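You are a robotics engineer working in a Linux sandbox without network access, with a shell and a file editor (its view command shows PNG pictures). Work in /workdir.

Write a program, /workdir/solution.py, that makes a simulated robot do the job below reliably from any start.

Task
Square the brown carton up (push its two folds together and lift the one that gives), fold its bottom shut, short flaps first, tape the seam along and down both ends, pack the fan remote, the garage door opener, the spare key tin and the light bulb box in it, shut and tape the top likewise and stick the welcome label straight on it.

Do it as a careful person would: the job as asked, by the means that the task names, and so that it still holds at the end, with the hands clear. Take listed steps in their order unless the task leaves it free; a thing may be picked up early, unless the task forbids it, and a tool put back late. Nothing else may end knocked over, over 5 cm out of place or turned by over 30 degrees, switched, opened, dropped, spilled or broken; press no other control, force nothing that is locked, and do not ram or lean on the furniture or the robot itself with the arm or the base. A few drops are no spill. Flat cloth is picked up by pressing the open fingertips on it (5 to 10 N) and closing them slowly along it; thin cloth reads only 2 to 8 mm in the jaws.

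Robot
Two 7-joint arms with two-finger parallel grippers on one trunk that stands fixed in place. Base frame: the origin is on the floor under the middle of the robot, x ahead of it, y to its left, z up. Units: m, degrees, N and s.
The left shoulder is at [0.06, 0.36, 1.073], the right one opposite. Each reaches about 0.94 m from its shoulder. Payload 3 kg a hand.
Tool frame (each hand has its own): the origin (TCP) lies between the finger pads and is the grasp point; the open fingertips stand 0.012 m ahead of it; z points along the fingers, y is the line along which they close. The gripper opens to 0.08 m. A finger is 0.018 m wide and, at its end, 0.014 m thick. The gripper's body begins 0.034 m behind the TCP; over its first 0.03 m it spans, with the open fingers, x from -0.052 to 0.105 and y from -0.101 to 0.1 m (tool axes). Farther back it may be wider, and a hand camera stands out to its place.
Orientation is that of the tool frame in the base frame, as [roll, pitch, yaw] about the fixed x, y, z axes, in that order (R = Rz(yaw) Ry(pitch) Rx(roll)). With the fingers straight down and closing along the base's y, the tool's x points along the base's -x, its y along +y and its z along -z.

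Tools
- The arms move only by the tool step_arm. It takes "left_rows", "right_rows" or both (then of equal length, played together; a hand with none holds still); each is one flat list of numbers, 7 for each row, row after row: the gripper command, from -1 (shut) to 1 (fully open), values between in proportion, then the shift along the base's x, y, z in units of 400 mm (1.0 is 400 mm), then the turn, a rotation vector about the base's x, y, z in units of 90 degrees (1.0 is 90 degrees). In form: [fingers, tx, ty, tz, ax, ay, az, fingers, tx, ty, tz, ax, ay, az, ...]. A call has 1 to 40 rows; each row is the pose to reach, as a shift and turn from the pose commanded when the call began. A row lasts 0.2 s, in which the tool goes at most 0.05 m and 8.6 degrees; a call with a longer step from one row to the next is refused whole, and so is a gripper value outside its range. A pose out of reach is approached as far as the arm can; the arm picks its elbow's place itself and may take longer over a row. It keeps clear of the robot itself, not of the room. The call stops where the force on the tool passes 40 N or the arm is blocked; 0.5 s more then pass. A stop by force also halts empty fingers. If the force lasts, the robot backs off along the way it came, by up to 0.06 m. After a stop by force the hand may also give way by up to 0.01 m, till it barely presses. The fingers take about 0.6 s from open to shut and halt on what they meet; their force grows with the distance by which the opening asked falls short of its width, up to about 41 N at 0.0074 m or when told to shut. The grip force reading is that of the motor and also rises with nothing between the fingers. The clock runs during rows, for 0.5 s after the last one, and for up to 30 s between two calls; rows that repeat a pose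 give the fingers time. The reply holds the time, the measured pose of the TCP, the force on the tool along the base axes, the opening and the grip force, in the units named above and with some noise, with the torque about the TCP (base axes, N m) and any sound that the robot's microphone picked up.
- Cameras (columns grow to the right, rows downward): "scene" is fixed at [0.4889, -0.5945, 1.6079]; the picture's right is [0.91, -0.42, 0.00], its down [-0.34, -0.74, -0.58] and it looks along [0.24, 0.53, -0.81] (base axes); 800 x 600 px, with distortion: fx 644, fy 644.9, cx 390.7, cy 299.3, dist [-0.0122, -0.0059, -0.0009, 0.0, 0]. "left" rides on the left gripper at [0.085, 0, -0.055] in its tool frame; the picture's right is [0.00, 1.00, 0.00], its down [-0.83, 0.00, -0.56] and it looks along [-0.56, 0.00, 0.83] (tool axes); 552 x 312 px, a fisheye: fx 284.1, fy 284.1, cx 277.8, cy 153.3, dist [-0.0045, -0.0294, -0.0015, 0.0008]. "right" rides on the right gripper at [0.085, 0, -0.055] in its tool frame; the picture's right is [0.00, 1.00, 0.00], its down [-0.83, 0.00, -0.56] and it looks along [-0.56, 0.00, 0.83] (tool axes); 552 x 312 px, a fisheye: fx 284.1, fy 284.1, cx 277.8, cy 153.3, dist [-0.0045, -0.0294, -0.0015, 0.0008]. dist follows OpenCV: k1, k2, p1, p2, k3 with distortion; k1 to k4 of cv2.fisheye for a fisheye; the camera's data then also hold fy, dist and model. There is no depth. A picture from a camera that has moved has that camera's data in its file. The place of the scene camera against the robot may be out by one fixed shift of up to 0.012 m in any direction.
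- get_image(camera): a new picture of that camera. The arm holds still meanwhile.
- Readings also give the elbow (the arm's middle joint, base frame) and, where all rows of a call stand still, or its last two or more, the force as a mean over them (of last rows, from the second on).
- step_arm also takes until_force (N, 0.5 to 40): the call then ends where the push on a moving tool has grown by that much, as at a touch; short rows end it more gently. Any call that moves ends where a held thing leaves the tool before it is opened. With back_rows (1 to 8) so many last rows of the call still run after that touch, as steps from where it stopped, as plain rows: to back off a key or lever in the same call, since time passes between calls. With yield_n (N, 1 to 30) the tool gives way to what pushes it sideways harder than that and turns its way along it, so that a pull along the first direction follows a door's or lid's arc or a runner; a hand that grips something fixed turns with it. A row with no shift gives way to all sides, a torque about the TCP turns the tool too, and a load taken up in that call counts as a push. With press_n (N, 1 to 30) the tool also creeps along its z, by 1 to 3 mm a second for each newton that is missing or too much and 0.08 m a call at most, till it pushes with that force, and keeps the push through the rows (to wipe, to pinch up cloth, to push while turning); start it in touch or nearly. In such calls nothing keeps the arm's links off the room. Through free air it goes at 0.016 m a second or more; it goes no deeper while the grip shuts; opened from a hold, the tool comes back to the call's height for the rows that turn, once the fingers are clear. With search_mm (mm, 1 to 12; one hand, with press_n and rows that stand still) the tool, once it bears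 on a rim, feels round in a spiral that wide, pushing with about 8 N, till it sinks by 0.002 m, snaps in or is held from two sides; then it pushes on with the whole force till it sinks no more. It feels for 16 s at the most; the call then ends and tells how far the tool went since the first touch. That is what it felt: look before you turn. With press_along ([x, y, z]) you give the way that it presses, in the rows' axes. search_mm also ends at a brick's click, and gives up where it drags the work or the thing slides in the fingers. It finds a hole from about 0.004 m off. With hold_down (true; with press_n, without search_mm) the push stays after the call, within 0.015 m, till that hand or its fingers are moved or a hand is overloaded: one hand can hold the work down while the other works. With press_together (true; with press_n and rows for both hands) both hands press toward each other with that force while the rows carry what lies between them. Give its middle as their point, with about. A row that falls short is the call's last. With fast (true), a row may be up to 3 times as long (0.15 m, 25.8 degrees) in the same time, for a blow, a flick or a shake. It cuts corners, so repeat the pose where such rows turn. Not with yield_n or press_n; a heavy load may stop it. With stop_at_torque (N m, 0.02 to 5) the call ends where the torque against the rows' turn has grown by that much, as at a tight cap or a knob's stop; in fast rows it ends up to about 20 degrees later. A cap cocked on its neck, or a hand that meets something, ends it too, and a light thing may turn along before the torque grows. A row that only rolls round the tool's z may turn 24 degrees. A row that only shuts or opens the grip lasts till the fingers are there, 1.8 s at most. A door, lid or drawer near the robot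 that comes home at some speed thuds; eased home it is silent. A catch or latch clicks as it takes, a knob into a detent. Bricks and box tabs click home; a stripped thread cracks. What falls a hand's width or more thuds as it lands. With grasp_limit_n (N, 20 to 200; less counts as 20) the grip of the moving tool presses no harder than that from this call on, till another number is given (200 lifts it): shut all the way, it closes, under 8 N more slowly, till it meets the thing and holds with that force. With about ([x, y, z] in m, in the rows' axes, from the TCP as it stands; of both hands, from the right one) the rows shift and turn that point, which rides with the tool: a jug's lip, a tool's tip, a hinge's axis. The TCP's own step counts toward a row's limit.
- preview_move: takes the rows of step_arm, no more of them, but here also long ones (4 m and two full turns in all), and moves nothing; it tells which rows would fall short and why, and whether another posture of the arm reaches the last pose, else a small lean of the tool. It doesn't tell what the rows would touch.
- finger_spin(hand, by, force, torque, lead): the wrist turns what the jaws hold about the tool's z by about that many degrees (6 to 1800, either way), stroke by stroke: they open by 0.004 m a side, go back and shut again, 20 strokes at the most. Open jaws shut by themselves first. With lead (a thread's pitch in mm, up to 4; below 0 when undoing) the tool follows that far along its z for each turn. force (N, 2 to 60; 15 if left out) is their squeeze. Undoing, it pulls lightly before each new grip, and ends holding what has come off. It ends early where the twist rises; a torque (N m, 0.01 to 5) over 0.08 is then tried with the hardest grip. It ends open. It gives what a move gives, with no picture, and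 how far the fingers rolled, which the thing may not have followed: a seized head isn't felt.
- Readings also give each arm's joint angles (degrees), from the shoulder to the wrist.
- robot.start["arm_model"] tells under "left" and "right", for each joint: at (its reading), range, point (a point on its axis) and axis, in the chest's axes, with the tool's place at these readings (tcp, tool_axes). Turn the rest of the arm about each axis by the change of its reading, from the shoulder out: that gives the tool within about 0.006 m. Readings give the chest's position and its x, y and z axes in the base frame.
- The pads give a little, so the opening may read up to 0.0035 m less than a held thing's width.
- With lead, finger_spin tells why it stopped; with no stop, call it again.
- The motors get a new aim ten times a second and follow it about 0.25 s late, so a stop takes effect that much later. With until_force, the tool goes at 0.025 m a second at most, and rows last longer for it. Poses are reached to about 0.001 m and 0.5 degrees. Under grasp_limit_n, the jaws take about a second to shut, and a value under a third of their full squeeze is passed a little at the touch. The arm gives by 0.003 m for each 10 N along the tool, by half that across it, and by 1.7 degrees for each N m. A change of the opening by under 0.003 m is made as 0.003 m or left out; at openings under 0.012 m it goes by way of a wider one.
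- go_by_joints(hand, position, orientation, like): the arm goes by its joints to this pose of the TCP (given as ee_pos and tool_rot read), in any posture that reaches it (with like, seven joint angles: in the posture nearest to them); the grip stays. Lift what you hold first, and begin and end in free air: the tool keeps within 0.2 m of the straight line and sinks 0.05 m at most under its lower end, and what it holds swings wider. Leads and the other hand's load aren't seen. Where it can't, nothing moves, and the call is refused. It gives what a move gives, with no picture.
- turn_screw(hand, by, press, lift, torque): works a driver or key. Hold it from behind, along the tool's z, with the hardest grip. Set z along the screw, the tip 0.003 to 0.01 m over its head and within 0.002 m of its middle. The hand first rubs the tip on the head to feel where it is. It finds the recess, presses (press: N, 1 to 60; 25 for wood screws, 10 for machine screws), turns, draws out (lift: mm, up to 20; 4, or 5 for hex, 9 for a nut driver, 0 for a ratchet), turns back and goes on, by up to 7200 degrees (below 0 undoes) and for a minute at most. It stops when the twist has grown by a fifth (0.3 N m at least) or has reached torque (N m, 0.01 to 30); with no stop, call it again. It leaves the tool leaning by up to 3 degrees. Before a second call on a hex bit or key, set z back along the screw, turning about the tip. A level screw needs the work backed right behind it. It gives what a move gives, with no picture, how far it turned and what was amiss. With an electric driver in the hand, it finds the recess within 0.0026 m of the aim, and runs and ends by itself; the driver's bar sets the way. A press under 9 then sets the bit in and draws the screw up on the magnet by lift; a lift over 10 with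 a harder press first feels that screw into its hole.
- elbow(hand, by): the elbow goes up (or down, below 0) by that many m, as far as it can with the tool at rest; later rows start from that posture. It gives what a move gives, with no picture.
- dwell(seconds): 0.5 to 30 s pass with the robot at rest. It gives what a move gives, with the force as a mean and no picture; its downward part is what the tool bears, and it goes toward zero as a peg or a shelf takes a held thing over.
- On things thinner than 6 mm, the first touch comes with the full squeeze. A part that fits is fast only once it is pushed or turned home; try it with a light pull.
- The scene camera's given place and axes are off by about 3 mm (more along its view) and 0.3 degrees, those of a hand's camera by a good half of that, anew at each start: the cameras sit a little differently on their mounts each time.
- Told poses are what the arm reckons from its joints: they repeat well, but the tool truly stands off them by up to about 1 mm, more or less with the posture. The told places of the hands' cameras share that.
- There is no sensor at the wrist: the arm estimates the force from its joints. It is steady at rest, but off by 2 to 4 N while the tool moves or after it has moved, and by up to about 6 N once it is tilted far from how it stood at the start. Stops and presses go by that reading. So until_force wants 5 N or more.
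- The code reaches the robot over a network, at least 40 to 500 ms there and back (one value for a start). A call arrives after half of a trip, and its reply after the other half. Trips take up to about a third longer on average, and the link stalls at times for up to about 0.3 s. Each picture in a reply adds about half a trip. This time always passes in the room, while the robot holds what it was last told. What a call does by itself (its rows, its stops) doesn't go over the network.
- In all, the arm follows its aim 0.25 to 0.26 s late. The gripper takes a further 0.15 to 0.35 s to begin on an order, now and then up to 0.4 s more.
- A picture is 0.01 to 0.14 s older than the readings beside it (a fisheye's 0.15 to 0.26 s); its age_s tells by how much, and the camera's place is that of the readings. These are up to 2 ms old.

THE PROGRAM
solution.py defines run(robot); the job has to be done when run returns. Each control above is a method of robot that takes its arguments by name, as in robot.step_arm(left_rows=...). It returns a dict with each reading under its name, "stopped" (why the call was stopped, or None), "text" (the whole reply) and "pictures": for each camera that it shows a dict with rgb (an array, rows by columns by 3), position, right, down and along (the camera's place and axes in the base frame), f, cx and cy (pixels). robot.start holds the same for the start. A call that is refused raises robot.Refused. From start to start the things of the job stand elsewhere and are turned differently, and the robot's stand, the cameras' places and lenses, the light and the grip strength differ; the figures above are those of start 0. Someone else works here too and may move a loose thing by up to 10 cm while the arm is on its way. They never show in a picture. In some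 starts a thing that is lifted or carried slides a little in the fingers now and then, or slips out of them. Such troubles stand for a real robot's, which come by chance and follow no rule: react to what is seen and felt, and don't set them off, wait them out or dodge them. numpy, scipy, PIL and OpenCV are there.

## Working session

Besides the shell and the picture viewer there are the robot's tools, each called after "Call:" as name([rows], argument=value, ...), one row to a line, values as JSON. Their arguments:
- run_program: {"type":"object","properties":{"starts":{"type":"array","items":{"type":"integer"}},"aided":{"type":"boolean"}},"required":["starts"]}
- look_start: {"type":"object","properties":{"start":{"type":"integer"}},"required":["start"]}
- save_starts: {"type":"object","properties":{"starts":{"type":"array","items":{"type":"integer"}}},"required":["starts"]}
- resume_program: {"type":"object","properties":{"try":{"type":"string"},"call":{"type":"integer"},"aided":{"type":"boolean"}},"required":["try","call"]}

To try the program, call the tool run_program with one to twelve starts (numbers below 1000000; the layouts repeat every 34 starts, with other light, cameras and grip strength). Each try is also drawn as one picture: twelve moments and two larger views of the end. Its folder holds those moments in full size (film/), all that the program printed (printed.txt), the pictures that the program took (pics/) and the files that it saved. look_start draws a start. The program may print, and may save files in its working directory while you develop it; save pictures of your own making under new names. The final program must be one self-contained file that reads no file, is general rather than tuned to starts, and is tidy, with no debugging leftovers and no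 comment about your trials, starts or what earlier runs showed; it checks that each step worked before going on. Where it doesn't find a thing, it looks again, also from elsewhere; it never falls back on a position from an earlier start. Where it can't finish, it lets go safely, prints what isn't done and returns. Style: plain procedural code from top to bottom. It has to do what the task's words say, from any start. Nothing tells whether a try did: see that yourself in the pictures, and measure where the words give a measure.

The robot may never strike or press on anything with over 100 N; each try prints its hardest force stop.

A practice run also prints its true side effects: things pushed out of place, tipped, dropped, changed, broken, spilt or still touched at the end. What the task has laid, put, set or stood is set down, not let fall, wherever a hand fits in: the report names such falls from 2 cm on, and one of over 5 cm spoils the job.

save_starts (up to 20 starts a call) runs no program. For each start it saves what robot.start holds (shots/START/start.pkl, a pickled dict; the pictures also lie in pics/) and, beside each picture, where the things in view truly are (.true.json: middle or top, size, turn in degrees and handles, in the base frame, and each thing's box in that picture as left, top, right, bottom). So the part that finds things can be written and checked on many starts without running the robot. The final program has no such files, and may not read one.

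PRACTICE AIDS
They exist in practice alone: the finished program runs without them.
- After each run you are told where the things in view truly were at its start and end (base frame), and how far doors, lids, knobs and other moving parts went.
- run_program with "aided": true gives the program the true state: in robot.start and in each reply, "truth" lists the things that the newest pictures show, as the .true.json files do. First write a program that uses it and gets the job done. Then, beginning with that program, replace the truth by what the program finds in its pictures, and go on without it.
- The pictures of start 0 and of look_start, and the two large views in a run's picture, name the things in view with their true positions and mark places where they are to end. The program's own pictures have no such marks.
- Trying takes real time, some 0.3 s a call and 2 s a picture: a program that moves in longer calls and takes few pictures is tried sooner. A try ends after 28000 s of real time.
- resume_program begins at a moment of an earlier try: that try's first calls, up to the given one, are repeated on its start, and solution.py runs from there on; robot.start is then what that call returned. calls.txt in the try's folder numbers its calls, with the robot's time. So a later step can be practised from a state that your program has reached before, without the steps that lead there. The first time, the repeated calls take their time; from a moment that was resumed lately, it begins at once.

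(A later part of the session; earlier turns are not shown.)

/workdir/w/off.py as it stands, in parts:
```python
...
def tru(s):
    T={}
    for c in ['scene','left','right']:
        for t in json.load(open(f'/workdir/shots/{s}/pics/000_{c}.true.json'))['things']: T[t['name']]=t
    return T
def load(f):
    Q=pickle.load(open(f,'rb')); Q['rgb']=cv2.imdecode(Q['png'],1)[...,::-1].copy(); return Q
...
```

```bash
cd /workdir/w; cat p4_pack.py; cat dw.py; cat e1.py; cat off.py
```

```text
# ---------------------------------------------------------------- packing

RELAY_SPOTS = [vec(x, -0.2, 0) for x in (0.6, 0.57, 0.64, 0.68)]
CARTON_FLOOR = 0.747

# In the order of packing: size, place across the carton, height above its floor, side of the hand's camera.
# They make a narrow pile in the middle, which leaves room for the short flaps to be bent in.
ITEMS = {
    "spare key tin": (vec(0.080, 0.050, 0.024), -0.039, 0.0, 1),
    "garage door opener": (vec(0.070, 0.045, 0.020), 0.043, 0.0, -1),
    "fan remote": (vec(0.105, 0.040, 0.020), -0.021, 0.024, 1),
    "light bulb box": (vec(0.085, 0.038, 0.038), -0.021, 0.044, 1),
}


def block(low, high, spacing=0.007):
    """Points that fill a block."""
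    axes = [np.linspace(a, b, 1 + math.ceil((b - a) / spacing)) for a, b in zip(low, high)]
    return np.stack(np.meshgrid(*axes), -1).reshape(-1, 3)


def hand_points(opening):
    """Points on the fingers, the gripper's body and its camera, in the tool frame."""
    finger = np.vstack([block((-0.009, 0, -0.008), (0.009, 0.014, TIP)), block((-0.01, 0, -0.034), (0.01, 0.027, -0.012))])
    finger += Y * opening / 2
    return np.vstack([finger, finger * (1, -1, 1), block((-0.032, -0.101, -0.09), (0.032, 0.101, -0.034), 0.014),
                      block((-0.052, -0.045, -0.09), (0.11, 0.045, -0.034), 0.014)])


def obstacles(besides):
    """What stands on the table, each as its middle, direction and size: feeder, label, leaflet, carton, items."""
    label, away = S.label
    things = [(label + away * 0.025, away, vec(0.118, 0.12, 0.075)), (label, away, vec(0.114, 0.076, 0.076)),
              (vec(S.far_side + 0.2, -0.25, 0), X, vec(0.2, 0.6, 0.4)), (*S.box, vec(0.235, 0.175, 0.19))]
    return things + [(*place, ITEMS[name][0]) for name, place in S.items.items() if name != besides]


def clearance(points, things):
    least = 1.0
    for centre, along, size in things:
        d = points - at_height(centre, TABLE)
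        outside = np.column_stack([abs(d @ along) - size[0] / 2, abs(d @ left_of(along)) - size[1] / 2, d[:, 2] - size[2]])
        least = min(least, (np.linalg.norm(np.maximum(outside, 0), axis=1) + np.minimum(outside.max(1), 0)).min())
    return least


def item_points(name, centre, along):
    half = ITEMS[name][0] / 2
    return at_height(centre, TABLE + half[2]) + block(-half, half, 0.012) @ np.array([along, left_of(along), UP])


def hand_for(p, R):
    """The hand that reaches a pose, the left by choice, or None."""
    for hand in HANDS if p[1] < 0.03 else HANDS[:1]:
        if -190 < wrist_for(hand, p, R[:, 0]) < 100 and 0.36 < np.linalg.norm(p - R[:, 2] * 0.23 - SHOULDER[hand]) < 0.775:
            return hand


def best_grip(name, centre, along):
    """The grip across an item's width that has most room around it: that room, and the pose."""
    size, things = ITEMS[name][0], obstacles(name)
    hand, options = hand_points(size[1] + 0.022), [(-1.0, -1.0, None, None)]
    for tilt, slide, camera in itertools.product((0, 15, -15, 30), (0, -0.15, 0.15, -0.27, 0.27), (along, -along)):
        R = frame(lean(camera, tilt), camera)
        p = at_height(centre + along * slide * size[0], TABLE + size[2] / 2 + 0.007)
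        awkward = abs(tilt) * 1e-4 + abs(slide) * 0.01
        if hand_for(p, R) and options[-1][0] < 0.012 - awkward:
            room = clearance(p + hand @ R.T, things)
            options.append(max(options[-1], (min(room, 0.012) - awkward, room, p, R), key=lambda option: option[0]))
    _, room, p, R = options[-1]
    return min(room, clearance(item_points(name, centre, along), things[:2]) + 0.002), p, R


def best_slide(name):
    """Where to press on a hemmed-in item with shut fingertips, and by how much to slide it to get a grip on it."""
    (centre, along), size, things = S.items[name], ITEMS[name][0], obstacles(name)
    hand, body = hand_points(0), item_points(name, centre, along)
    presses = []
    for yaw, tilt, slide in itertools.product(range(0, 360, 15), (0, 20, 35, 48), (0, -0.2, 0.2)):
        R = frame(lean(heading(yaw), tilt), heading(yaw))
        p = at_height(centre + along * slide * size[0], TABLE + size[2] + 0.009 * sin(tilt)) - R[:, 2] * TIP
        if hand_for(p, R):
            presses.append((min(clearance(p + hand @ R.T, things), 0.015) - tilt * 1e-4 - abs(slide) * 0.01, p, R))
    presses = sorted(presses, key=lambda option: -option[0])[:6]
    options, tight, shares = [], min(0.008, clearance(body, things) - 0.001), np.linspace(0, 1, 6)[1:]
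    for distance, yaw in itertools.product((0.03, 0.055, 0.085, 0.12), range(0, 360, 20)):
        by = heading(yaw) * distance
        x, y, _ = centre + by
        if x > min(centre[0], 0.55) and y < S.left_side and clearance(np.vstack([body + by * k for k in shares]), things) > tight:
            room = best_grip(name, centre + by, along)[0]
            if room == -1:
                room = -0.1 * x
            for score, p, R in presses:
                if hand_for(p + by, R):
                    free = min(score, clearance(np.vstack([p + by * k + hand @ R.T for k in shares[::2]]), things))
                    options.append((3 * free + min(room, 0.016) - distance * 0.03, free, room, p, R, by))
    need(options, f"the {name} is hemmed in")
    return max(options, key=lambda option: option[0])[1:]


def slide_item(name):
    _, _, p, R, by = best_slide(name)
    hand = min(hand_for(p, R), hand_for(p + by, R), key=lambda hand: hand != hand_for(p, R))
    make_way_for(hand)
    reach(hand, p + UP * 0.008, R, height=0.93, opening=0); rb('over', hand); qq()
    press(hand, 8, -UP, hold=12); rb('pressed', hand)
    press(hand, 8, -UP, (S.aim[hand][0] + by,), hold=1, step=0.006); rb('slid', hand)
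    shift(hand, UP * 0.12)
    S.items[name] = S.items[name][0] + by, S.items[name][1]


def make_way_for(hand):
    """Draw the other hand back."""
    other = HANDS[hand == "left"]
    p = vec(0.42, 0.3 if other == "left" else -0.56, 1.12)
    if np.linalg.norm(S.aim[other][0] - p) > 0.02:
        reach(other, p, DOWN, opening=0.08)


def grip_item(hand, name, p, R):
    """True when the item hangs in the fingers, a little above the table."""
    thickness = ITEMS[name][0][1]
    reach(hand, p + UP * 0.07, R, height=0.93, opening=thickness + 0.022)
    if go(hand, (p,), step=0.015, may_stop=True):
        jaws(hand, 0); rb('grip', hand)
        if abs(width(hand) - thickness) < 0.005 and shift(hand, UP * 0.02, step=0.01, may_stop=True):
            return True
    jaws(hand, thickness + 0.022)
    shift(hand, UP * 0.1)
    return False


def relay(name):
    """Bring an item to a free spot beside the carton, where the right hand can take it as it needs to."""
    (centre, along), size = S.items[name], ITEMS[name][0]
    room, p, R = best_grip(name, centre, along)
    if room < 0.007:
        return slide_item(name)
    hand = hand_for(p, R)
    make_way_for(hand)
    if not grip_item(hand, name, p, R):
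        return
    hand_at = hand_points(size[1] + 0.022) @ DOWN.T + UP * (TABLE + 0.017)
    spot = max(RELAY_SPOTS, key=lambda spot: min(0.01, clearance(
        np.vstack([spot + hand_at, item_points(name, spot, X)]), obstacles(name))))
    turns = [rot(UP, yaw - yaw_of(along)) for yaw in (0, 180)]
    turn = min(turns, key=lambda Q: -(Q @ R)[0, 2] + 0.01 * (Q @ R)[0, 0])
    p, R = spot + turn @ (p - centre), turn @ R
    go(hand, *way_to(hand, p + UP * 0.015, R, 0.89)); qq()
    go(hand, (p + UP * 0.001,), step=0.005)
    jaws(hand, size[1] + 0.022)
    shift(hand, UP * 0.1)
    S.items[name] = spot, X


def put_in_carton(name):
    (centre, along), (size, place, level, side) = S.items[name], ITEMS[name]
    camera = along * np.sign(-along[0])
    height = min(size[2] + 0.002, 0.03)
    make_way_for("right")
    if not grip_item("right", name, at_height(centre - camera * (0.021 + place * side), TABLE + height), frame(lean(camera, 10), camera)):
        return
    middle, seam = S.box
    camera = left_of(seam) * side
    R = frame(lean(camera, 10), camera)
    p = at_height(middle - camera * 0.021, max(0.781, CARTON_FLOOR + level + height + 0.001))
    go("right", *way_to("right", at_height(p + camera * 0.021, 0.985), R, 0.985), (at_height(p + camera * 0.018, 0.935),), (at_height(p, 0.92),)); qq()
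    for z in (.86,.82,.80,.79):
        if z > p[2]: go("right", (at_height(p, z),), step=0.01, hold=1); rb(z, 'right')
    go("right", (p,), step=0.005, hold=1); rb('in', 'right')
    jaws("right", size[1] + 0.016)
    go("right", (p + UP * 0.02,), (at_height(p, 0.93),), (at_height(p, 1.0),), step=0.015)

# ======================================================== DEV ONLY
import pickle
np.set_printoptions(precision=4, suppress=True, linewidth=170)
_note = note
def note(reading):
    _note(reading)
    if reading is S.robot.start: return
    odd = [l for l in reading['text'].split('\n') if l.strip() and not any(l.startswith(k + ':') for k in reading) and not l.startswith(('stops so', 'taken'))]
    if reading['stopped']: print('   STOP', reading['stopped'][:150])
    if odd and 'as much as was asked' not in odd[0]: print('   !!', *[o[:220] for o in odd])
_move = move
def move(*a, **k):
    ok = False
    try:
        ok = _move(*a, **k); return ok
    finally:
        if not ok and not S.reading['stopped']: rb('   SHORT'); qq()
_begin = begin
def begin(robot):
    _begin(robot); S.T = {}
    for h in HANDS:
        if S.reading[h + '_finger_force'] > 8: S.opening[h] = 0
def picture(camera):
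    r = S.robot.get_image(camera=camera)
    t = r.get('truth') or []
    if isinstance(t, dict): t = t.get('things', t)
    S.Tnow = {x['name']: x for x in t}; S.T.update(S.Tnow)
    return r['pictures'][camera]
def snap(name, c='scene', show=True):
    P = picture(c); cv2.imwrite(name + '.png', P['rgb'][..., ::-1]); T = S.Tnow; o = []
    for k, v in T.items():
        if k.startswith('brown carton ') and 'now' in v: o.append(''.join(w[0] for w in k.split()[2:]) + '=%g' % v['now'])
    if 'brown carton' in T: v = T['brown carton']; o.append(f"C{v['centre']} y{v['yaw']} t{v['tilt']}")
    if show: print('  [%s]' % name, ' '.join(sorted(o)))
    return T
def rb(tag='', *hs):
    r = S.reading
    print(tag, 't%.0f' % r['clock'], *[f"|{h[0]} {np.round(r[h+'_ee_pos'],3).tolist()} F{r[h+'_force']} w{r[h+'_grip_width']}" for h in hs or HANDS])
def qq(*hs): print('  q', *[np.round(S.reading[h + '_joint angles']).astype(int).tolist() for h in hs or HANDS])
def tt(*names):
    for n in names:
        v = S.Tnow.get(n); print('  ', n, v and {k: v[k] for k in v if k not in ('name', 'box')})
def keep(tag, cam):
    P = picture(cam); S.nk = getattr(S, 'nk', 0) + 1
    Q = {k: v for k, v in P.items() if k != 'rgb'}; Q['png'] = cv2.imencode('.png', P['rgb'][..., ::-1])[1]
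    Q.update(truth=S.Tnow, tag=tag, cam=cam, opening=width(cam) if cam != 'scene' else 0, poses={h: pose(h) for h in HANDS})
    pickle.dump(Q, open('v%03d_%s_%s.pkl' % (S.nk, tag.replace(' ', '-'), cam), 'wb')); return S.Tnow
def flat_true(T):
    if 'brown carton' in T:
        v = T['brown carton']; e = heading(v['yaw']); return at_height(v['centre'], 0) + e * .08, e
    v = T['brown carton back wall']; e = -left_of(-vec(*v['axis'])); return at_height(v['centre'], 0) - e * .08, unit(e)
def see_flat(): return flat_true(keep('flat', 'right'))
def see_gun():
    v = keep('gun', 'right')['red tape gun']; return at_height(v['centre'], 0), heading(v['yaw'])
def survey():
    move(left=[(*viewpoint(vec(.44, .08, 1.2), vec(.63, .08, TABLE), -X), .08)], right=[(*viewpoint(vec(.44, -.42, 1.2), vec(.65, -.42, TABLE), -X), .08)]); qq()
    keep('survey', 'left'); keep('survey', 'right'); keep('survey', 'scene')
    S.flat = flat_true(S.T); v = S.T['red tape gun']; S.gun = at_height(v['centre'], 0), heading(v['yaw'])
    S.items = {n: (at_height(S.T[n]['centre'], 0), heading(S.T[n]['yaw'])) for n in ('fan remote', 'garage door opener', 'spare key tin', 'light bulb box')}
    v = S.T['welcome label']; S.label = at_height(v['centre'], 0), heading(v['yaw'] + 90)
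def box_true(T, want):
    W = {k.split()[2]: v for k, v in T.items() if k.startswith('brown carton') and k.endswith('wall')}
    v = T['brown carton']; e = heading(v['yaw']); n = left_of(e)
    o = next(w for k, w in W.items()); c = at_height(v['centre'], 0)
    c = c + n * .0815 * np.sign((at_height(o['centre'], 0) - c) @ n)
    return c, e * np.sign(e @ heading(want))
def see_box(rim, spot, yaw):
    stand_back(spot)
    T = dict(keep('box', 'left')); T.update(keep('box', 'right')); T.update(keep('box', 'scene'))
    S.box = box_true(T, yaw); print('BOX', S.box[0], round(yaw_of(S.box[1]), 1), end=''); snap('box%d' % S.nk); qq()
def ends(top, tag='e'):
    c, e = S.box
    p, R = viewpoint(at_height(c - e * .22 + Y * .12, top + .03), at_height(c - e * .11, top - .03), -UP)
    go('left', (at_height(p, 1.1), R), (p, R), may_stop=True); snap(tag + 'near', 'left', 0); go('left', (at_height(p, 1.15), R), may_stop=True)
    p, R = viewpoint(at_height(c + e * .17 - Y * .17, top + .06), at_height(c + e * .11, top - .03), -UP)
    go('right', (at_height(p, 1.1), R), (p, R), may_stop=True); snap(tag + 'far', 'right', 0); go('right', (at_height(p, 1.15), R), may_stop=True)
def see_item(name):
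    c = S.items[name][0]; hand = 'left' if c[1] > -.17 else 'right'; make_way_for(hand)
    t = at_height(c, TABLE); back = unit(at_height(SHOULDER[hand] - t, 0))
    far = np.linalg.norm(at_height(SHOULDER[hand] - t, 0))
    reach(hand, *viewpoint(t + back * max(.12, far - .58) + UP * .27, t, back), height=1.0, opening=.08)
    T = keep('item-' + name.split()[-1], hand)
    for n in S.items:
        if n in T: S.items[n] = at_height(T[n]['centre'], 0), heading(T[n]['yaw'])
def truth_items():
    picture('scene'); T = S.T
    S.items = {n: (at_height(T[n]['centre'], 0), heading(T[n]['yaw'])) for n in ITEMS}
    v = T['welcome label']; S.label = at_height(v['centre'], 0), heading(v['yaw'] + 90)
    P = np.array([c for c, _ in [*S.items.values(), S.label]]); S.far_side = max(.74, P[:, 0].max()); S.left_side = P[:, 1].max() + .03
def run(robot):
    begin(robot); S.box=vec(.6024,-.4005,0),heading(-1); truth_items()
    for name in ITEMS:
        for k in range(4):
            see_item(name); print(name, S.items[name][0], round(yaw_of(S.items[name][1])))
            if S.items[name][0][1] < -.18: break
            relay(name)
        put_in_carton(name); del S.items[name]
        go('right', viewpoint(at_height(PACK_SPOT,1.12)-X*.03, at_height(PACK_SPOT,.76), -X)); T=keep('inside','right'); snap('i','right')
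        for n in ITEMS:
            if n in T and n not in S.items: print('    ',n,T[n]['centre'],T[n]['yaw'],T[n]['tilt'])
        S.box=box_true({**S.T,**T},0) if 0 else S.box
import glob,json,pickle,sys,time
for f in sorted(glob.glob('/workdir/w/p[0-9]_*.py')): exec(compile(open(f).read(),f,'exec'))
np.set_printoptions(precision=4,suppress=True,linewidth=170)
def start(s): return pickle.load(open(f'/workdir/shots/{s}/start.pkl','rb'))
def tru(s):
    T={}
    for c in ['scene','left','right']:
        for t in json.load(open(f'/workdir/shots/{s}/pics/000_{c}.true.json'))['things']: T[t['name']]=t
    return T
def load(f):
    Q=pickle.load(open(f,'rb')); Q['rgb']=cv2.imdecode(Q['png'],1)[...,::-1].copy(); return Q
def sheet(ims,cols,w,out='/workdir/w/t.png'):
    ims=[cv2.resize(i,(w,int(i.shape[0]*w/i.shape[1])),interpolation=cv2.INTER_AREA if i.shape[1]>w else cv2.INTER_LINEAR) for i in ims]
    rows=[]
    for k in range(0,len(ims),cols):
        r=ims[k:k+cols]; h=max(i.shape[0] for i in r)
        r=[np.pad(i,((0,h-i.shape[0]),(0,0),(0,0))) for i in r]; r+=[np.zeros((h,w,3),np.uint8)]*(cols-len(r)); rows.append(np.hstack(r))
    cv2.imwrite(out,np.vstack(rows))
```

```bash
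cd /workdir; ls runs | tail -22; ls runs/046* runs/045* | head -40; for r in runs/04[4-6]*; do ls $r/*.py 2>/dev/null; done
```

```text
047_start1
047_start12
047_start17
047_start24
047_start26
047_start3
047_start30
047_start5
047_start6
048_start2
049_start2
050_start2
051_start2
052_start2
053_start2
054_start2
055_start2
056_start2
057_start2
058_start2
059_start2
060_start2
runs/045_start19:
a.png
b.png
c.png
calls.txt
d.png
film
film.png
pics
printed.txt
r.png
r2.png
r3.png
solution.py

runs/046_start19:
calls.txt
film
film.png
l0.png
l3.png
pics
printed.txt
r0.png
r1.png
r2.png
r3.png
r4.png
r5.png
r6.png
solution.py
runs/044_start19/solution.py
runs/045_start19/solution.py
runs/046_start19/solution.py
```

```bash
cd /workdir; for r in 044 045 046; do echo "#### $r"; awk '/^def run/,0' runs/${r}_start19/solution.py; cat runs/${r}_start19/printed.txt | cut -c1-220 | tail -32; done; python - <<'E'
import json
for t in json.load(open('/workdir/shots/2/pics/000_scene.true.json'))['things']:
    if 'label' in t['name'] or 'feeder' in t['name']: print(t)
print([ (k) for k in json.load(open('/workdir/shots/2/pics/000_scene.true.json')).keys()])
E
```

```text
#### 044
def run(robot):
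    begin(robot); rb(); qq()
    L=vec(.821,.051,.815); d=heading(-10); m=left_of(d); E=L-d*0.057
    go('left',(vec(.5,.1,1.1),DOWN,0.08)); qq()
    # clear the bulb box
    B=vec(.681,.067,.765); R=frame(-UP,heading(100))
    go('left',(B+UP*.1,R,.07),(B,)); jaws('left',0); go('left',(B+UP*.1,),(vec(.56,.22,.87),),(vec(.56,.22,.766),)); jaws('left',.07); shift('left',UP*.15)
    go('right',viewpoint(vec(.74,-.10,.87),E+d*.03,UP)) if 0 else None
    R=frame(lean(d,55),m)
    go('left',(E-d*.06+UP*.08,R,.03)); qq(); snap('a','left'); tt('welcome label','label feeder')
    go('left',(E-d*.03+UP*.01,R,.03),step=.02); snap('b','left')
    go('left',(E+d*.008,R,.03),step=.01); rb('in','left'); snap('c','left'); tt('welcome label')
    jaws('left',0); rb('shut','left'); snap('d','left'); tt('welcome label'); snap('s')
 t310 |l [0.5, 0.101, 1.05] F[0.1, -0.3, 0.4] w0.0398 |r [0.649, -0.657, 1.019] F[1.1, 1.1, -0.3] w0.0599
  q [37, -5, -6, 128, 0, 57, 31] [-24, 22, -3, 96, 1, 62, -25]
  q [36, -8, -6, 123, -1, 64, 31] [-24, 22, -3, 96, 1, 62, -25]
  q [68, 52, -52, 117, -18, -28, -32] [-24, 22, -3, 96, 1, 62, -25]
  [a] C[0.622, -0.278, 0.871] y1.0 t90 bbf=90.3 btf=1.4 bw=90 fbf=90.1 lbf=90.4 rtf=-0 rw=90
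   welcome label {'centre': [0.821, 0.051, 0.815], 'size': [0.076, 0.114, 0.0], 'yaw': -100.0, 'tilt': 0, 'foot_top_z': [0.814, 0.816]}
   label feeder {'centre': [0.846, 0.047, 0.777], 'size': [0.12, 0.118, 0.075], 'yaw': -100.0, 'tilt': 0, 'foot_top_z': [0.74, 0.815]}
  [b] C[0.622, -0.278, 0.871] y1.0 t90 bbf=90.3 btf=1.4 bw=90 fbf=90.1 lbf=90.4 rtf=-0 rw=90
in t328 |l [0.773, 0.06, 0.815] F[-3.3, -1.9, 0.2] w0.0305
  [c] C[0.622, -0.278, 0.871] y1.0 t90 bbf=90.3 bw=90 fbf=90.1 lbf=90.4 ltf=0 rtf=-0 rw=90
   welcome label {'centre': [0.821, 0.051, 0.815], 'size': [0.076, 0.114, 0.0], 'yaw': -100.0, 'tilt': 0, 'foot_top_z': [0.814, 0.816]}
shut t329 |l [0.776, 0.058, 0.831] F[1.5, 0.6, 26.2] w0.0008
  [d] C[0.622, -0.278, 0.871] y1.0 t90 bbf=90.3 bw=90 fbf=90.1 lbf=90.4 lw=90 rtf=-0 rw=90
   welcome label {'centre': [0.823, 0.051, 0.825], 'size': [0.076, 0.114, 0.0], 'yaw': -100.0, 'tilt': 0, 'foot_top_z': [0.815, 0.835]}
  [s] C[0.622, -0.278, 0.871] y1.0 t90 bbf=90.3 bw=90 fbf=90.1 lbf=90.4 lw=90 rtf=-0 rw=90
#### 045
def run(robot):
    begin(robot); wait(0.5); rb(); print(S.reading['left_moment'],S.reading['left_tool_rot'],S.reading['left_finger_force'],S.reading['left_elbow']); qq()
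    L=vec(.821,.051,.815); d=heading(-10); m=left_of(d); E=L-d*0.057
    go('right',(vec(.65,-.5,1.15),))
    p,R=viewpoint(vec(.80,-.17,1.02),E-d*.02,UP); print(p)
    go('right',(vec(.72,-.3,1.15),R),(p,R)); snap('r','right',0); qq()
    shift('left',UP*.012,step=.004,hold=2); rb('up','left'); print(S.reading['left_moment']); snap('a','left',0); tt('welcome label')
    shift('left',UP*.015,step=.004,hold=2); rb('up','left'); snap('b','left',0); tt('welcome label');snap('r2','right',0)
    shift('left',UP*.02-d*.01,step=.004,hold=2); rb('up','left'); snap('c','left',0); tt('welcome label')
    shift('left',UP*.03-d*.03,step=.006,hold=2); rb('up','left'); snap('d','left',0); tt('welcome label','label feeder');snap('r3','right',0)
 t330 |l [0.775, 0.059, 0.83] F[1.1, 0.4, 26.2] w0.001 |r [0.649, -0.657, 1.019] F[1.0, 0.6, 1.2] w0.0599
[0.59, -0.94, -0.13] [122.5, 0.2, 80.0] 40.3 [0.2799, 0.128, 1.1371]
  q [57, 68, -47, 96, -13, -26, -30] [-24, 22, -3, 96, 1, 62, -25]
[ 0.7896 -0.1257  0.9295]
  q [57, 68, -47, 96, -13, -26, -30] [-5, 70, 14, 49, 65, 92, 64]
up t340 |l [0.776, 0.058, 0.832] F[8.6, -1.4, 8.2] w0.0004
[0.32, -0.4, -0.56]
   welcome label {'centre': [0.824, 0.051, 0.826], 'size': [0.076, 0.114, 0.0], 'yaw': -100.0, 'tilt': 0, 'foot_top_z': [0.815, 0.837]}
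up t342 |l [0.772, 0.06, 0.843] F[-1.0, -1.6, -0.8] w0.0004
   welcome label {'centre': [0.82, 0.053, 0.831], 'size': [0.076, 0.114, 0.0], 'yaw': -100.0, 'tilt': 15, 'foot_top_z': [0.815, 0.847]}
up t344 |l [0.763, 0.061, 0.863] F[-1.9, -1.2, 0.9] w0.0004
   welcome label {'centre': [0.808, 0.054, 0.841], 'size': [0.076, 0.114, 0.0], 'yaw': -100.0, 'tilt': 28, 'foot_top_z': [0.815, 0.867]}
up t347 |l [0.733, 0.066, 0.892] F[-1.5, -1.7, -2.3] w0.0004
   welcome label {'centre': [0.769, 0.061, 0.857], 'size': [0.076, 0.114, 0.0], 'yaw': -100.0, 'tilt': 47, 'foot_top_z': [0.817, 0.896]}
   label feeder {'centre': [0.847, 0.047, 0.777], 'size': [0.12, 0.118, 0.075], 'yaw': -100.0, 'tilt': 0, 'foot_top_z': [0.74, 0.815]}
#### 046
def run(robot):
    begin(robot)
    go('right',(pose('right')[0]+UP*.06,))
    top=.924; d=heading(1); m=left_of(d); C=vec(.623,-.19,0)
    p,R=viewpoint(vec(.64,-.42,1.04),vec(.6,-.19,.93),UP); print(p)
    go('right',(vec(.7,-.4,1.1),R),(p,R))
    F=C+d*.04+UP*top
    def lay(a3,a2,t,up=0,back=0):
        return F+UP*up-d*back+sum(l*(UP*sin(a)-d*cos(a)) for l,a in((.038,a3),(.038,a2),(.03,t))),frame(lean(d,90-t),m)
    go('left',(vec(.68,.06,1.06),),lay(55,47,32,.04)); qq(); snap('r0','right',0); tt('welcome label'); snap('l0','left',0)
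    go('left',lay(55,47,32,-.002),step=.008,hold=1); snap('r1','right',0); tt('welcome label')
    go('left',lay(30,35,40),lay(10,25,50),step=.006,hold=1); snap('r2','right',0); tt('welcome label')
    go('left',lay(0,5,60),step=.006,hold=1); rb('laid','left'); snap('r3','right',0); tt('welcome label'); snap('l3','left',0)
    jaws('left',.016,hold=3); snap('r4','right',0); tt('welcome label')
    R=pose('left')[1]
    shift('left',-R[:,2]*.03,step=.005,hold=1); snap('r5','right',0); tt('welcome label')
    shift('left',-R[:,2]*.04,step=.01,hold=1); snap('r6','right',0); tt('welcome label')
[ 0.6284 -0.3534  0.9646]
  q [103, 53, -66, 99, -9, 20, -18] [-31, 45, 12, 96, 66, 111, 40]
   welcome label {'centre': [0.628, -0.189, 1.005], 'size': [0.076, 0.114, 0.0], 'yaw': -89.0, 'tilt': 43, 'foot_top_z': [0.968, 1.043]}
   welcome label {'centre': [0.627, -0.19, 0.962], 'size': [0.076, 0.114, 0.0], 'yaw': -89.0, 'tilt': 45, 'foot_top_z': [0.924, 1.0]}
   welcome label {'centre': [0.617, -0.189, 0.949], 'size': [0.076, 0.114, 0.0], 'yaw': -89.0, 'tilt': 25, 'foot_top_z': [0.924, 0.975]}
laid t362 |l [0.572, -0.191, 0.954] F[-0.8, -0.6, 1.3] w0.0004
   welcome label {'centre': [0.617, -0.189, 0.942], 'size': [0.076, 0.114, 0.0], 'yaw': -89.0, 'tilt': 3, 'foot_top_z': [0.924, 0.96]}
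   welcome label {'centre': [0.613, -0.189, 0.94], 'size': [0.076, 0.114, 0.0], 'yaw': -89.0, 'tilt': 6, 'foot_top_z': [0.924, 0.956]}
   welcome label {'centre': [0.592, -0.191, 0.953], 'size': [0.076, 0.114, 0.0], 'yaw': -91.0, 'tilt': 44, 'foot_top_z': [0.924, 0.982]}
   welcome label {'centre': [0.547, -0.192, 0.924], 'size': [0.076, 0.114, 0.0], 'yaw': -94.0, 'tilt': 0, 'foot_top_z': [0.924, 0.924]}
{'name': 'welcome label', 'centre': [0.673, -0.016, 0.815], 'size': [0.076, 0.114, 0.0], 'yaw': -89.0, 'tilt': 0, 'foot_top_z': [0.814, 0.816], 'box': [281, 159, 374, 222]}
{'name': 'label feeder', 'centre': [0.699, -0.016, 0.777], 'size': [0.12, 0.118, 0.075], 'yaw': -89.0, 'tilt': 0, 'foot_top_z': [0.74, 0.815], 'box': [294, 145, 398, 256]}
['time_s', 'things']
```

```bash
cd /workdir; cut -c1-200 runs/057_start2/printed.txt | head -60; python - <<'E'
exec(open('/workdir/w/off.py').read())
for s in range(34):
    T=tru(s); v=T.get('welcome label'); g=T.get('red tape gun')
    print(s, v and (v['centre'][:2], v['yaw']+90), g and (g['centre'][:2], g['yaw']), end=' | ' if s%2==0 else '\n')
E
```

```text
BOX [ 0.612  -0.2415  0.    ] 0.0  [box3] C[0.612, -0.323, 0.871] y0.0 t90 bbf=0 bw=92.3 fbf=-0.1 lbf=90.6 lw=87.7 rbf=90.6
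  q [49, -12, -7, 118, 4, 57, -18] [-23, -28, 1, 130, 18, 75, -85]
BOX [ 0.611  -0.2405  0.    ] 0.0  [box6] C[0.611, -0.322, 0.871] y0.0 t90 bbf=40.8 bw=92.4 fbf=41 lbf=90.5 lw=87.6 rbf=90.5
  q [44, -12, -3, 119, 5, 56, -20] [-23, -28, 1, 130, 18, 75, -85]
  q [44, -12, -3, 119, 5, 56, -20] [-34, 37, 3, 88, 69, 114, 50]
down t248 |l [0.55, -0.241, 0.954] F[0.6, 0.6, 12.5] w0.0791
shut t253 |l [0.55, -0.241, 0.939] F[1.2, 1.3, 20.6] w0.0276
pre t256 |l [0.55, -0.241, 0.939] F[1.2, 0.0, 20.5] w0.0278 |r [0.78, -0.239, 1.052] F[1.3, 1.5, -4.8] w0.0219
  q [61, 41, -8, 86, -38, 39, -97] [-16, 46, 13, 77, 78, 91, 58]
wall t261 |l [0.55, -0.241, 0.939] F[1.1, 0.5, 20.4] w0.0278 |r [0.77, -0.24, 1.052] F[5.6, 1.5, -1.9] w0.0219
  [wall] C[0.61, -0.321, 0.871] y0.0 t90 bbf=90.3 btf=0.5 bw=92.4 fbf=90.3 ftf=2.4 lbf=90.4 ltf=0 lw=87.6 rbf=90.4
far off 0.0020123143301580375 aim 0.010717232690691247
up t263 |l [0.55, -0.241, 0.939] F[1.2, 0.5, 20.1] w0.0278 |r [0.766, -0.24, 1.086] F[3.3, 1.9, -2.9] w0.0221
top t267 |l [0.55, -0.241, 0.939] F[1.7, 0.3, 19.8] w0.0278 |r [0.748, -0.24, 1.117] F[3.8, 1.8, 4.9] w0.0221
top t269 |l [0.55, -0.241, 0.939] F[1.4, 0.6, 20.1] w0.0278 |r [0.748, -0.24, 1.117] F[3.9, 1.6, 4.9] w0.0219
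top off -0.0012000000000000795 aim 0.01079999999999992
5cm t271 |l [0.55, -0.241, 0.939] F[2.1, 0.2, 19.7] w0.0278 |r [0.71, -0.24, 1.117] F[2.7, 3.3, 10.6] w0.0219
  [t5] C[0.61, -0.321, 0.871] y0.0 t90 bbf=90.3 bw=92.4 fbf=90.3 ftf=2.3 lbf=90.4 ltf=0 lw=87.6 rbf=90.4 rw=87.6
held t281 |l [0.581, -0.17, 0.94] F[-4.8, 1.6, 25.7] w0.0403
  q [40, 34, 4, 96, 47, 33, -84] [-20, 29, 14, 96, 80, 93, 56]
  [side] C[0.61, -0.321, 0.871] y0.0 t90 bbf=90.2 btf=0.6 bw=92.4 fbf=90.3 ftf=2.3 ltf=0 lw=87.6 rtf=-0
near t290 |l [0.581, -0.17, 0.94] F[-4.1, 0.7, 23.9] w0.0403 |r [0.402, -0.241, 1.081] F[-0.3, 3.2, 4.9] w0.0228
  q [40, 34, 4, 96, 47, 33, -84] [-26, -15, 9, 156, 77, 103, -8]
  [near] C[0.61, -0.321, 0.871] y0.0 t90 bbf=90.3 btf=0.4 bw=92.4 fbf=90.3 ftf=2.5 ltf=0 lw=87.6 rtf=-0
round t296 |l [0.581, -0.17, 0.94] F[-4.3, 1.3, 24.0] w0.0403 |r [0.344, -0.241, 1.026] F[0.6, 3.8, -0.2] w0.0219
  q [40, 34, 4, 96, 47, 33, -84] [-26, -15, 7, 166, 73, 101, -33]
wall t298 |l [0.581, -0.17, 0.94] F[-4.0, 0.7, 24.0] w0.0403 |r [0.35, -0.241, 1.026] F[-4.3, 2.2, -1.9] w0.0221
near off 0.000601247336213185 -0.009501908624039379
down t301 |l [0.581, -0.17, 0.94] F[-2.9, 0.2, 23.7] w0.0403 |r [0.354, -0.241, 0.986] F[-3.4, 4.7, -0.7] w0.0225
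  q [40, 34, 4, 96, 47, 33, -84] [-26, -4, 7, 162, 73, 97, -38]
48 t304 |l [0.582, -0.17, 0.94] F[-5.1, 0.9, 25.6] w0.0403 |r [0.384, -0.241, 1.012] F[-3.4, 2.8, -2.7] w0.0225
40 t306 |l [0.583, -0.17, 0.94] F[-2.1, 0.0, 24.6] w0.0403 |r [0.403, -0.24, 1.027] F[-5.7, 4.5, 1.5] w0.0225
  q [40, 30, 3, 96, 43, 37, -79] [-11, 13, -6, 104, 1, 64, -18]
  q [40, 30, 3, 96, 43, 37, -79] [-31, 38, -11, 81, 8, 61, -44]
BOX [ 0.613  -0.2365  0.    ] 0.0  [box10] C[0.613, -0.318, 0.871] y0.0 t90 bbf=90.3 bw=92.4 fbf=90.3 lbf=90.4 lw=87.6 rbf=90.4
  q [44, -12, -2, 118, 5, 57, -19] [-18, -28, -3, 130, 16, 75, -83]
BOX [ 0.6024 -0.4005  0.    ] -1.0  [box13] C[0.601, -0.482, 0.792] y179.0 t90 btf=0.3 bw=92.4 ftf=0.8 rtf=1.1
  q [64, 9, -13, 95, 5, 60, -8] [-36, -13, -4, 116, 16, 80, -101]
0 ([0.86, 0.104], 13.0) None | 1 ([0.755, 0.08], 0.0) None
2 ([0.673, -0.016], 1.0) None | 3 ([0.794, -0.009], 8.0) None
4 ([0.855, 0.13], 0.0) None | 5 ([0.755, 0.03], 0.0) None
6 ([0.726, 0.107], -4.0) None | 7 ([0.809, 0.13], 0.0) None
8 ([0.759, 0.098], 5.0) None | 9 ([0.788, 0.017], -30.0) None
10 ([0.854, 0.008], -7.0) None | 11 ([0.881, 0.12], 8.0) None
12 ([0.8, 0.039], 23.0) None | 13 ([0.805, 0.13], 0.0) None
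14 ([0.855, 0.08], 0.0) None | 15 ([0.897, 0.139], -5.0) None
16 ([0.841, 0.086], -6.0) None | 17 ([0.885, -0.076], 11.0) None
18 ([0.774, 0.055], -18.0) None | 19 ([0.821, 0.051], -10.0) None
20 ([0.805, 0.08], 0.0) None | 21 ([0.792, 0.057], -2.0) None
22 ([0.812, 0.108], 18.0) None | 23 ([0.805, 0.03], 0.0) None
24 ([0.769, 0.037], -29.0) None | 25 ([0.805, 0.08], 0.0) None
26 ([0.813, 0.116], -20.0) ([0.619, -0.513], 7.0) | 27 ([0.785, 0.112], -11.0) None
28 ([0.805, -0.02], 0.0) None | 29 ([0.861, 0.197], -14.0) None
30 ([0.781, 0.088], -1.0) ([0.636, -0.454], 17.0) | 31 ([0.829, 0.129], -25.0) None
32 ([0.834, 0.09], 3.0) None | 33 ([0.805, 0.13], 0.0) None
```

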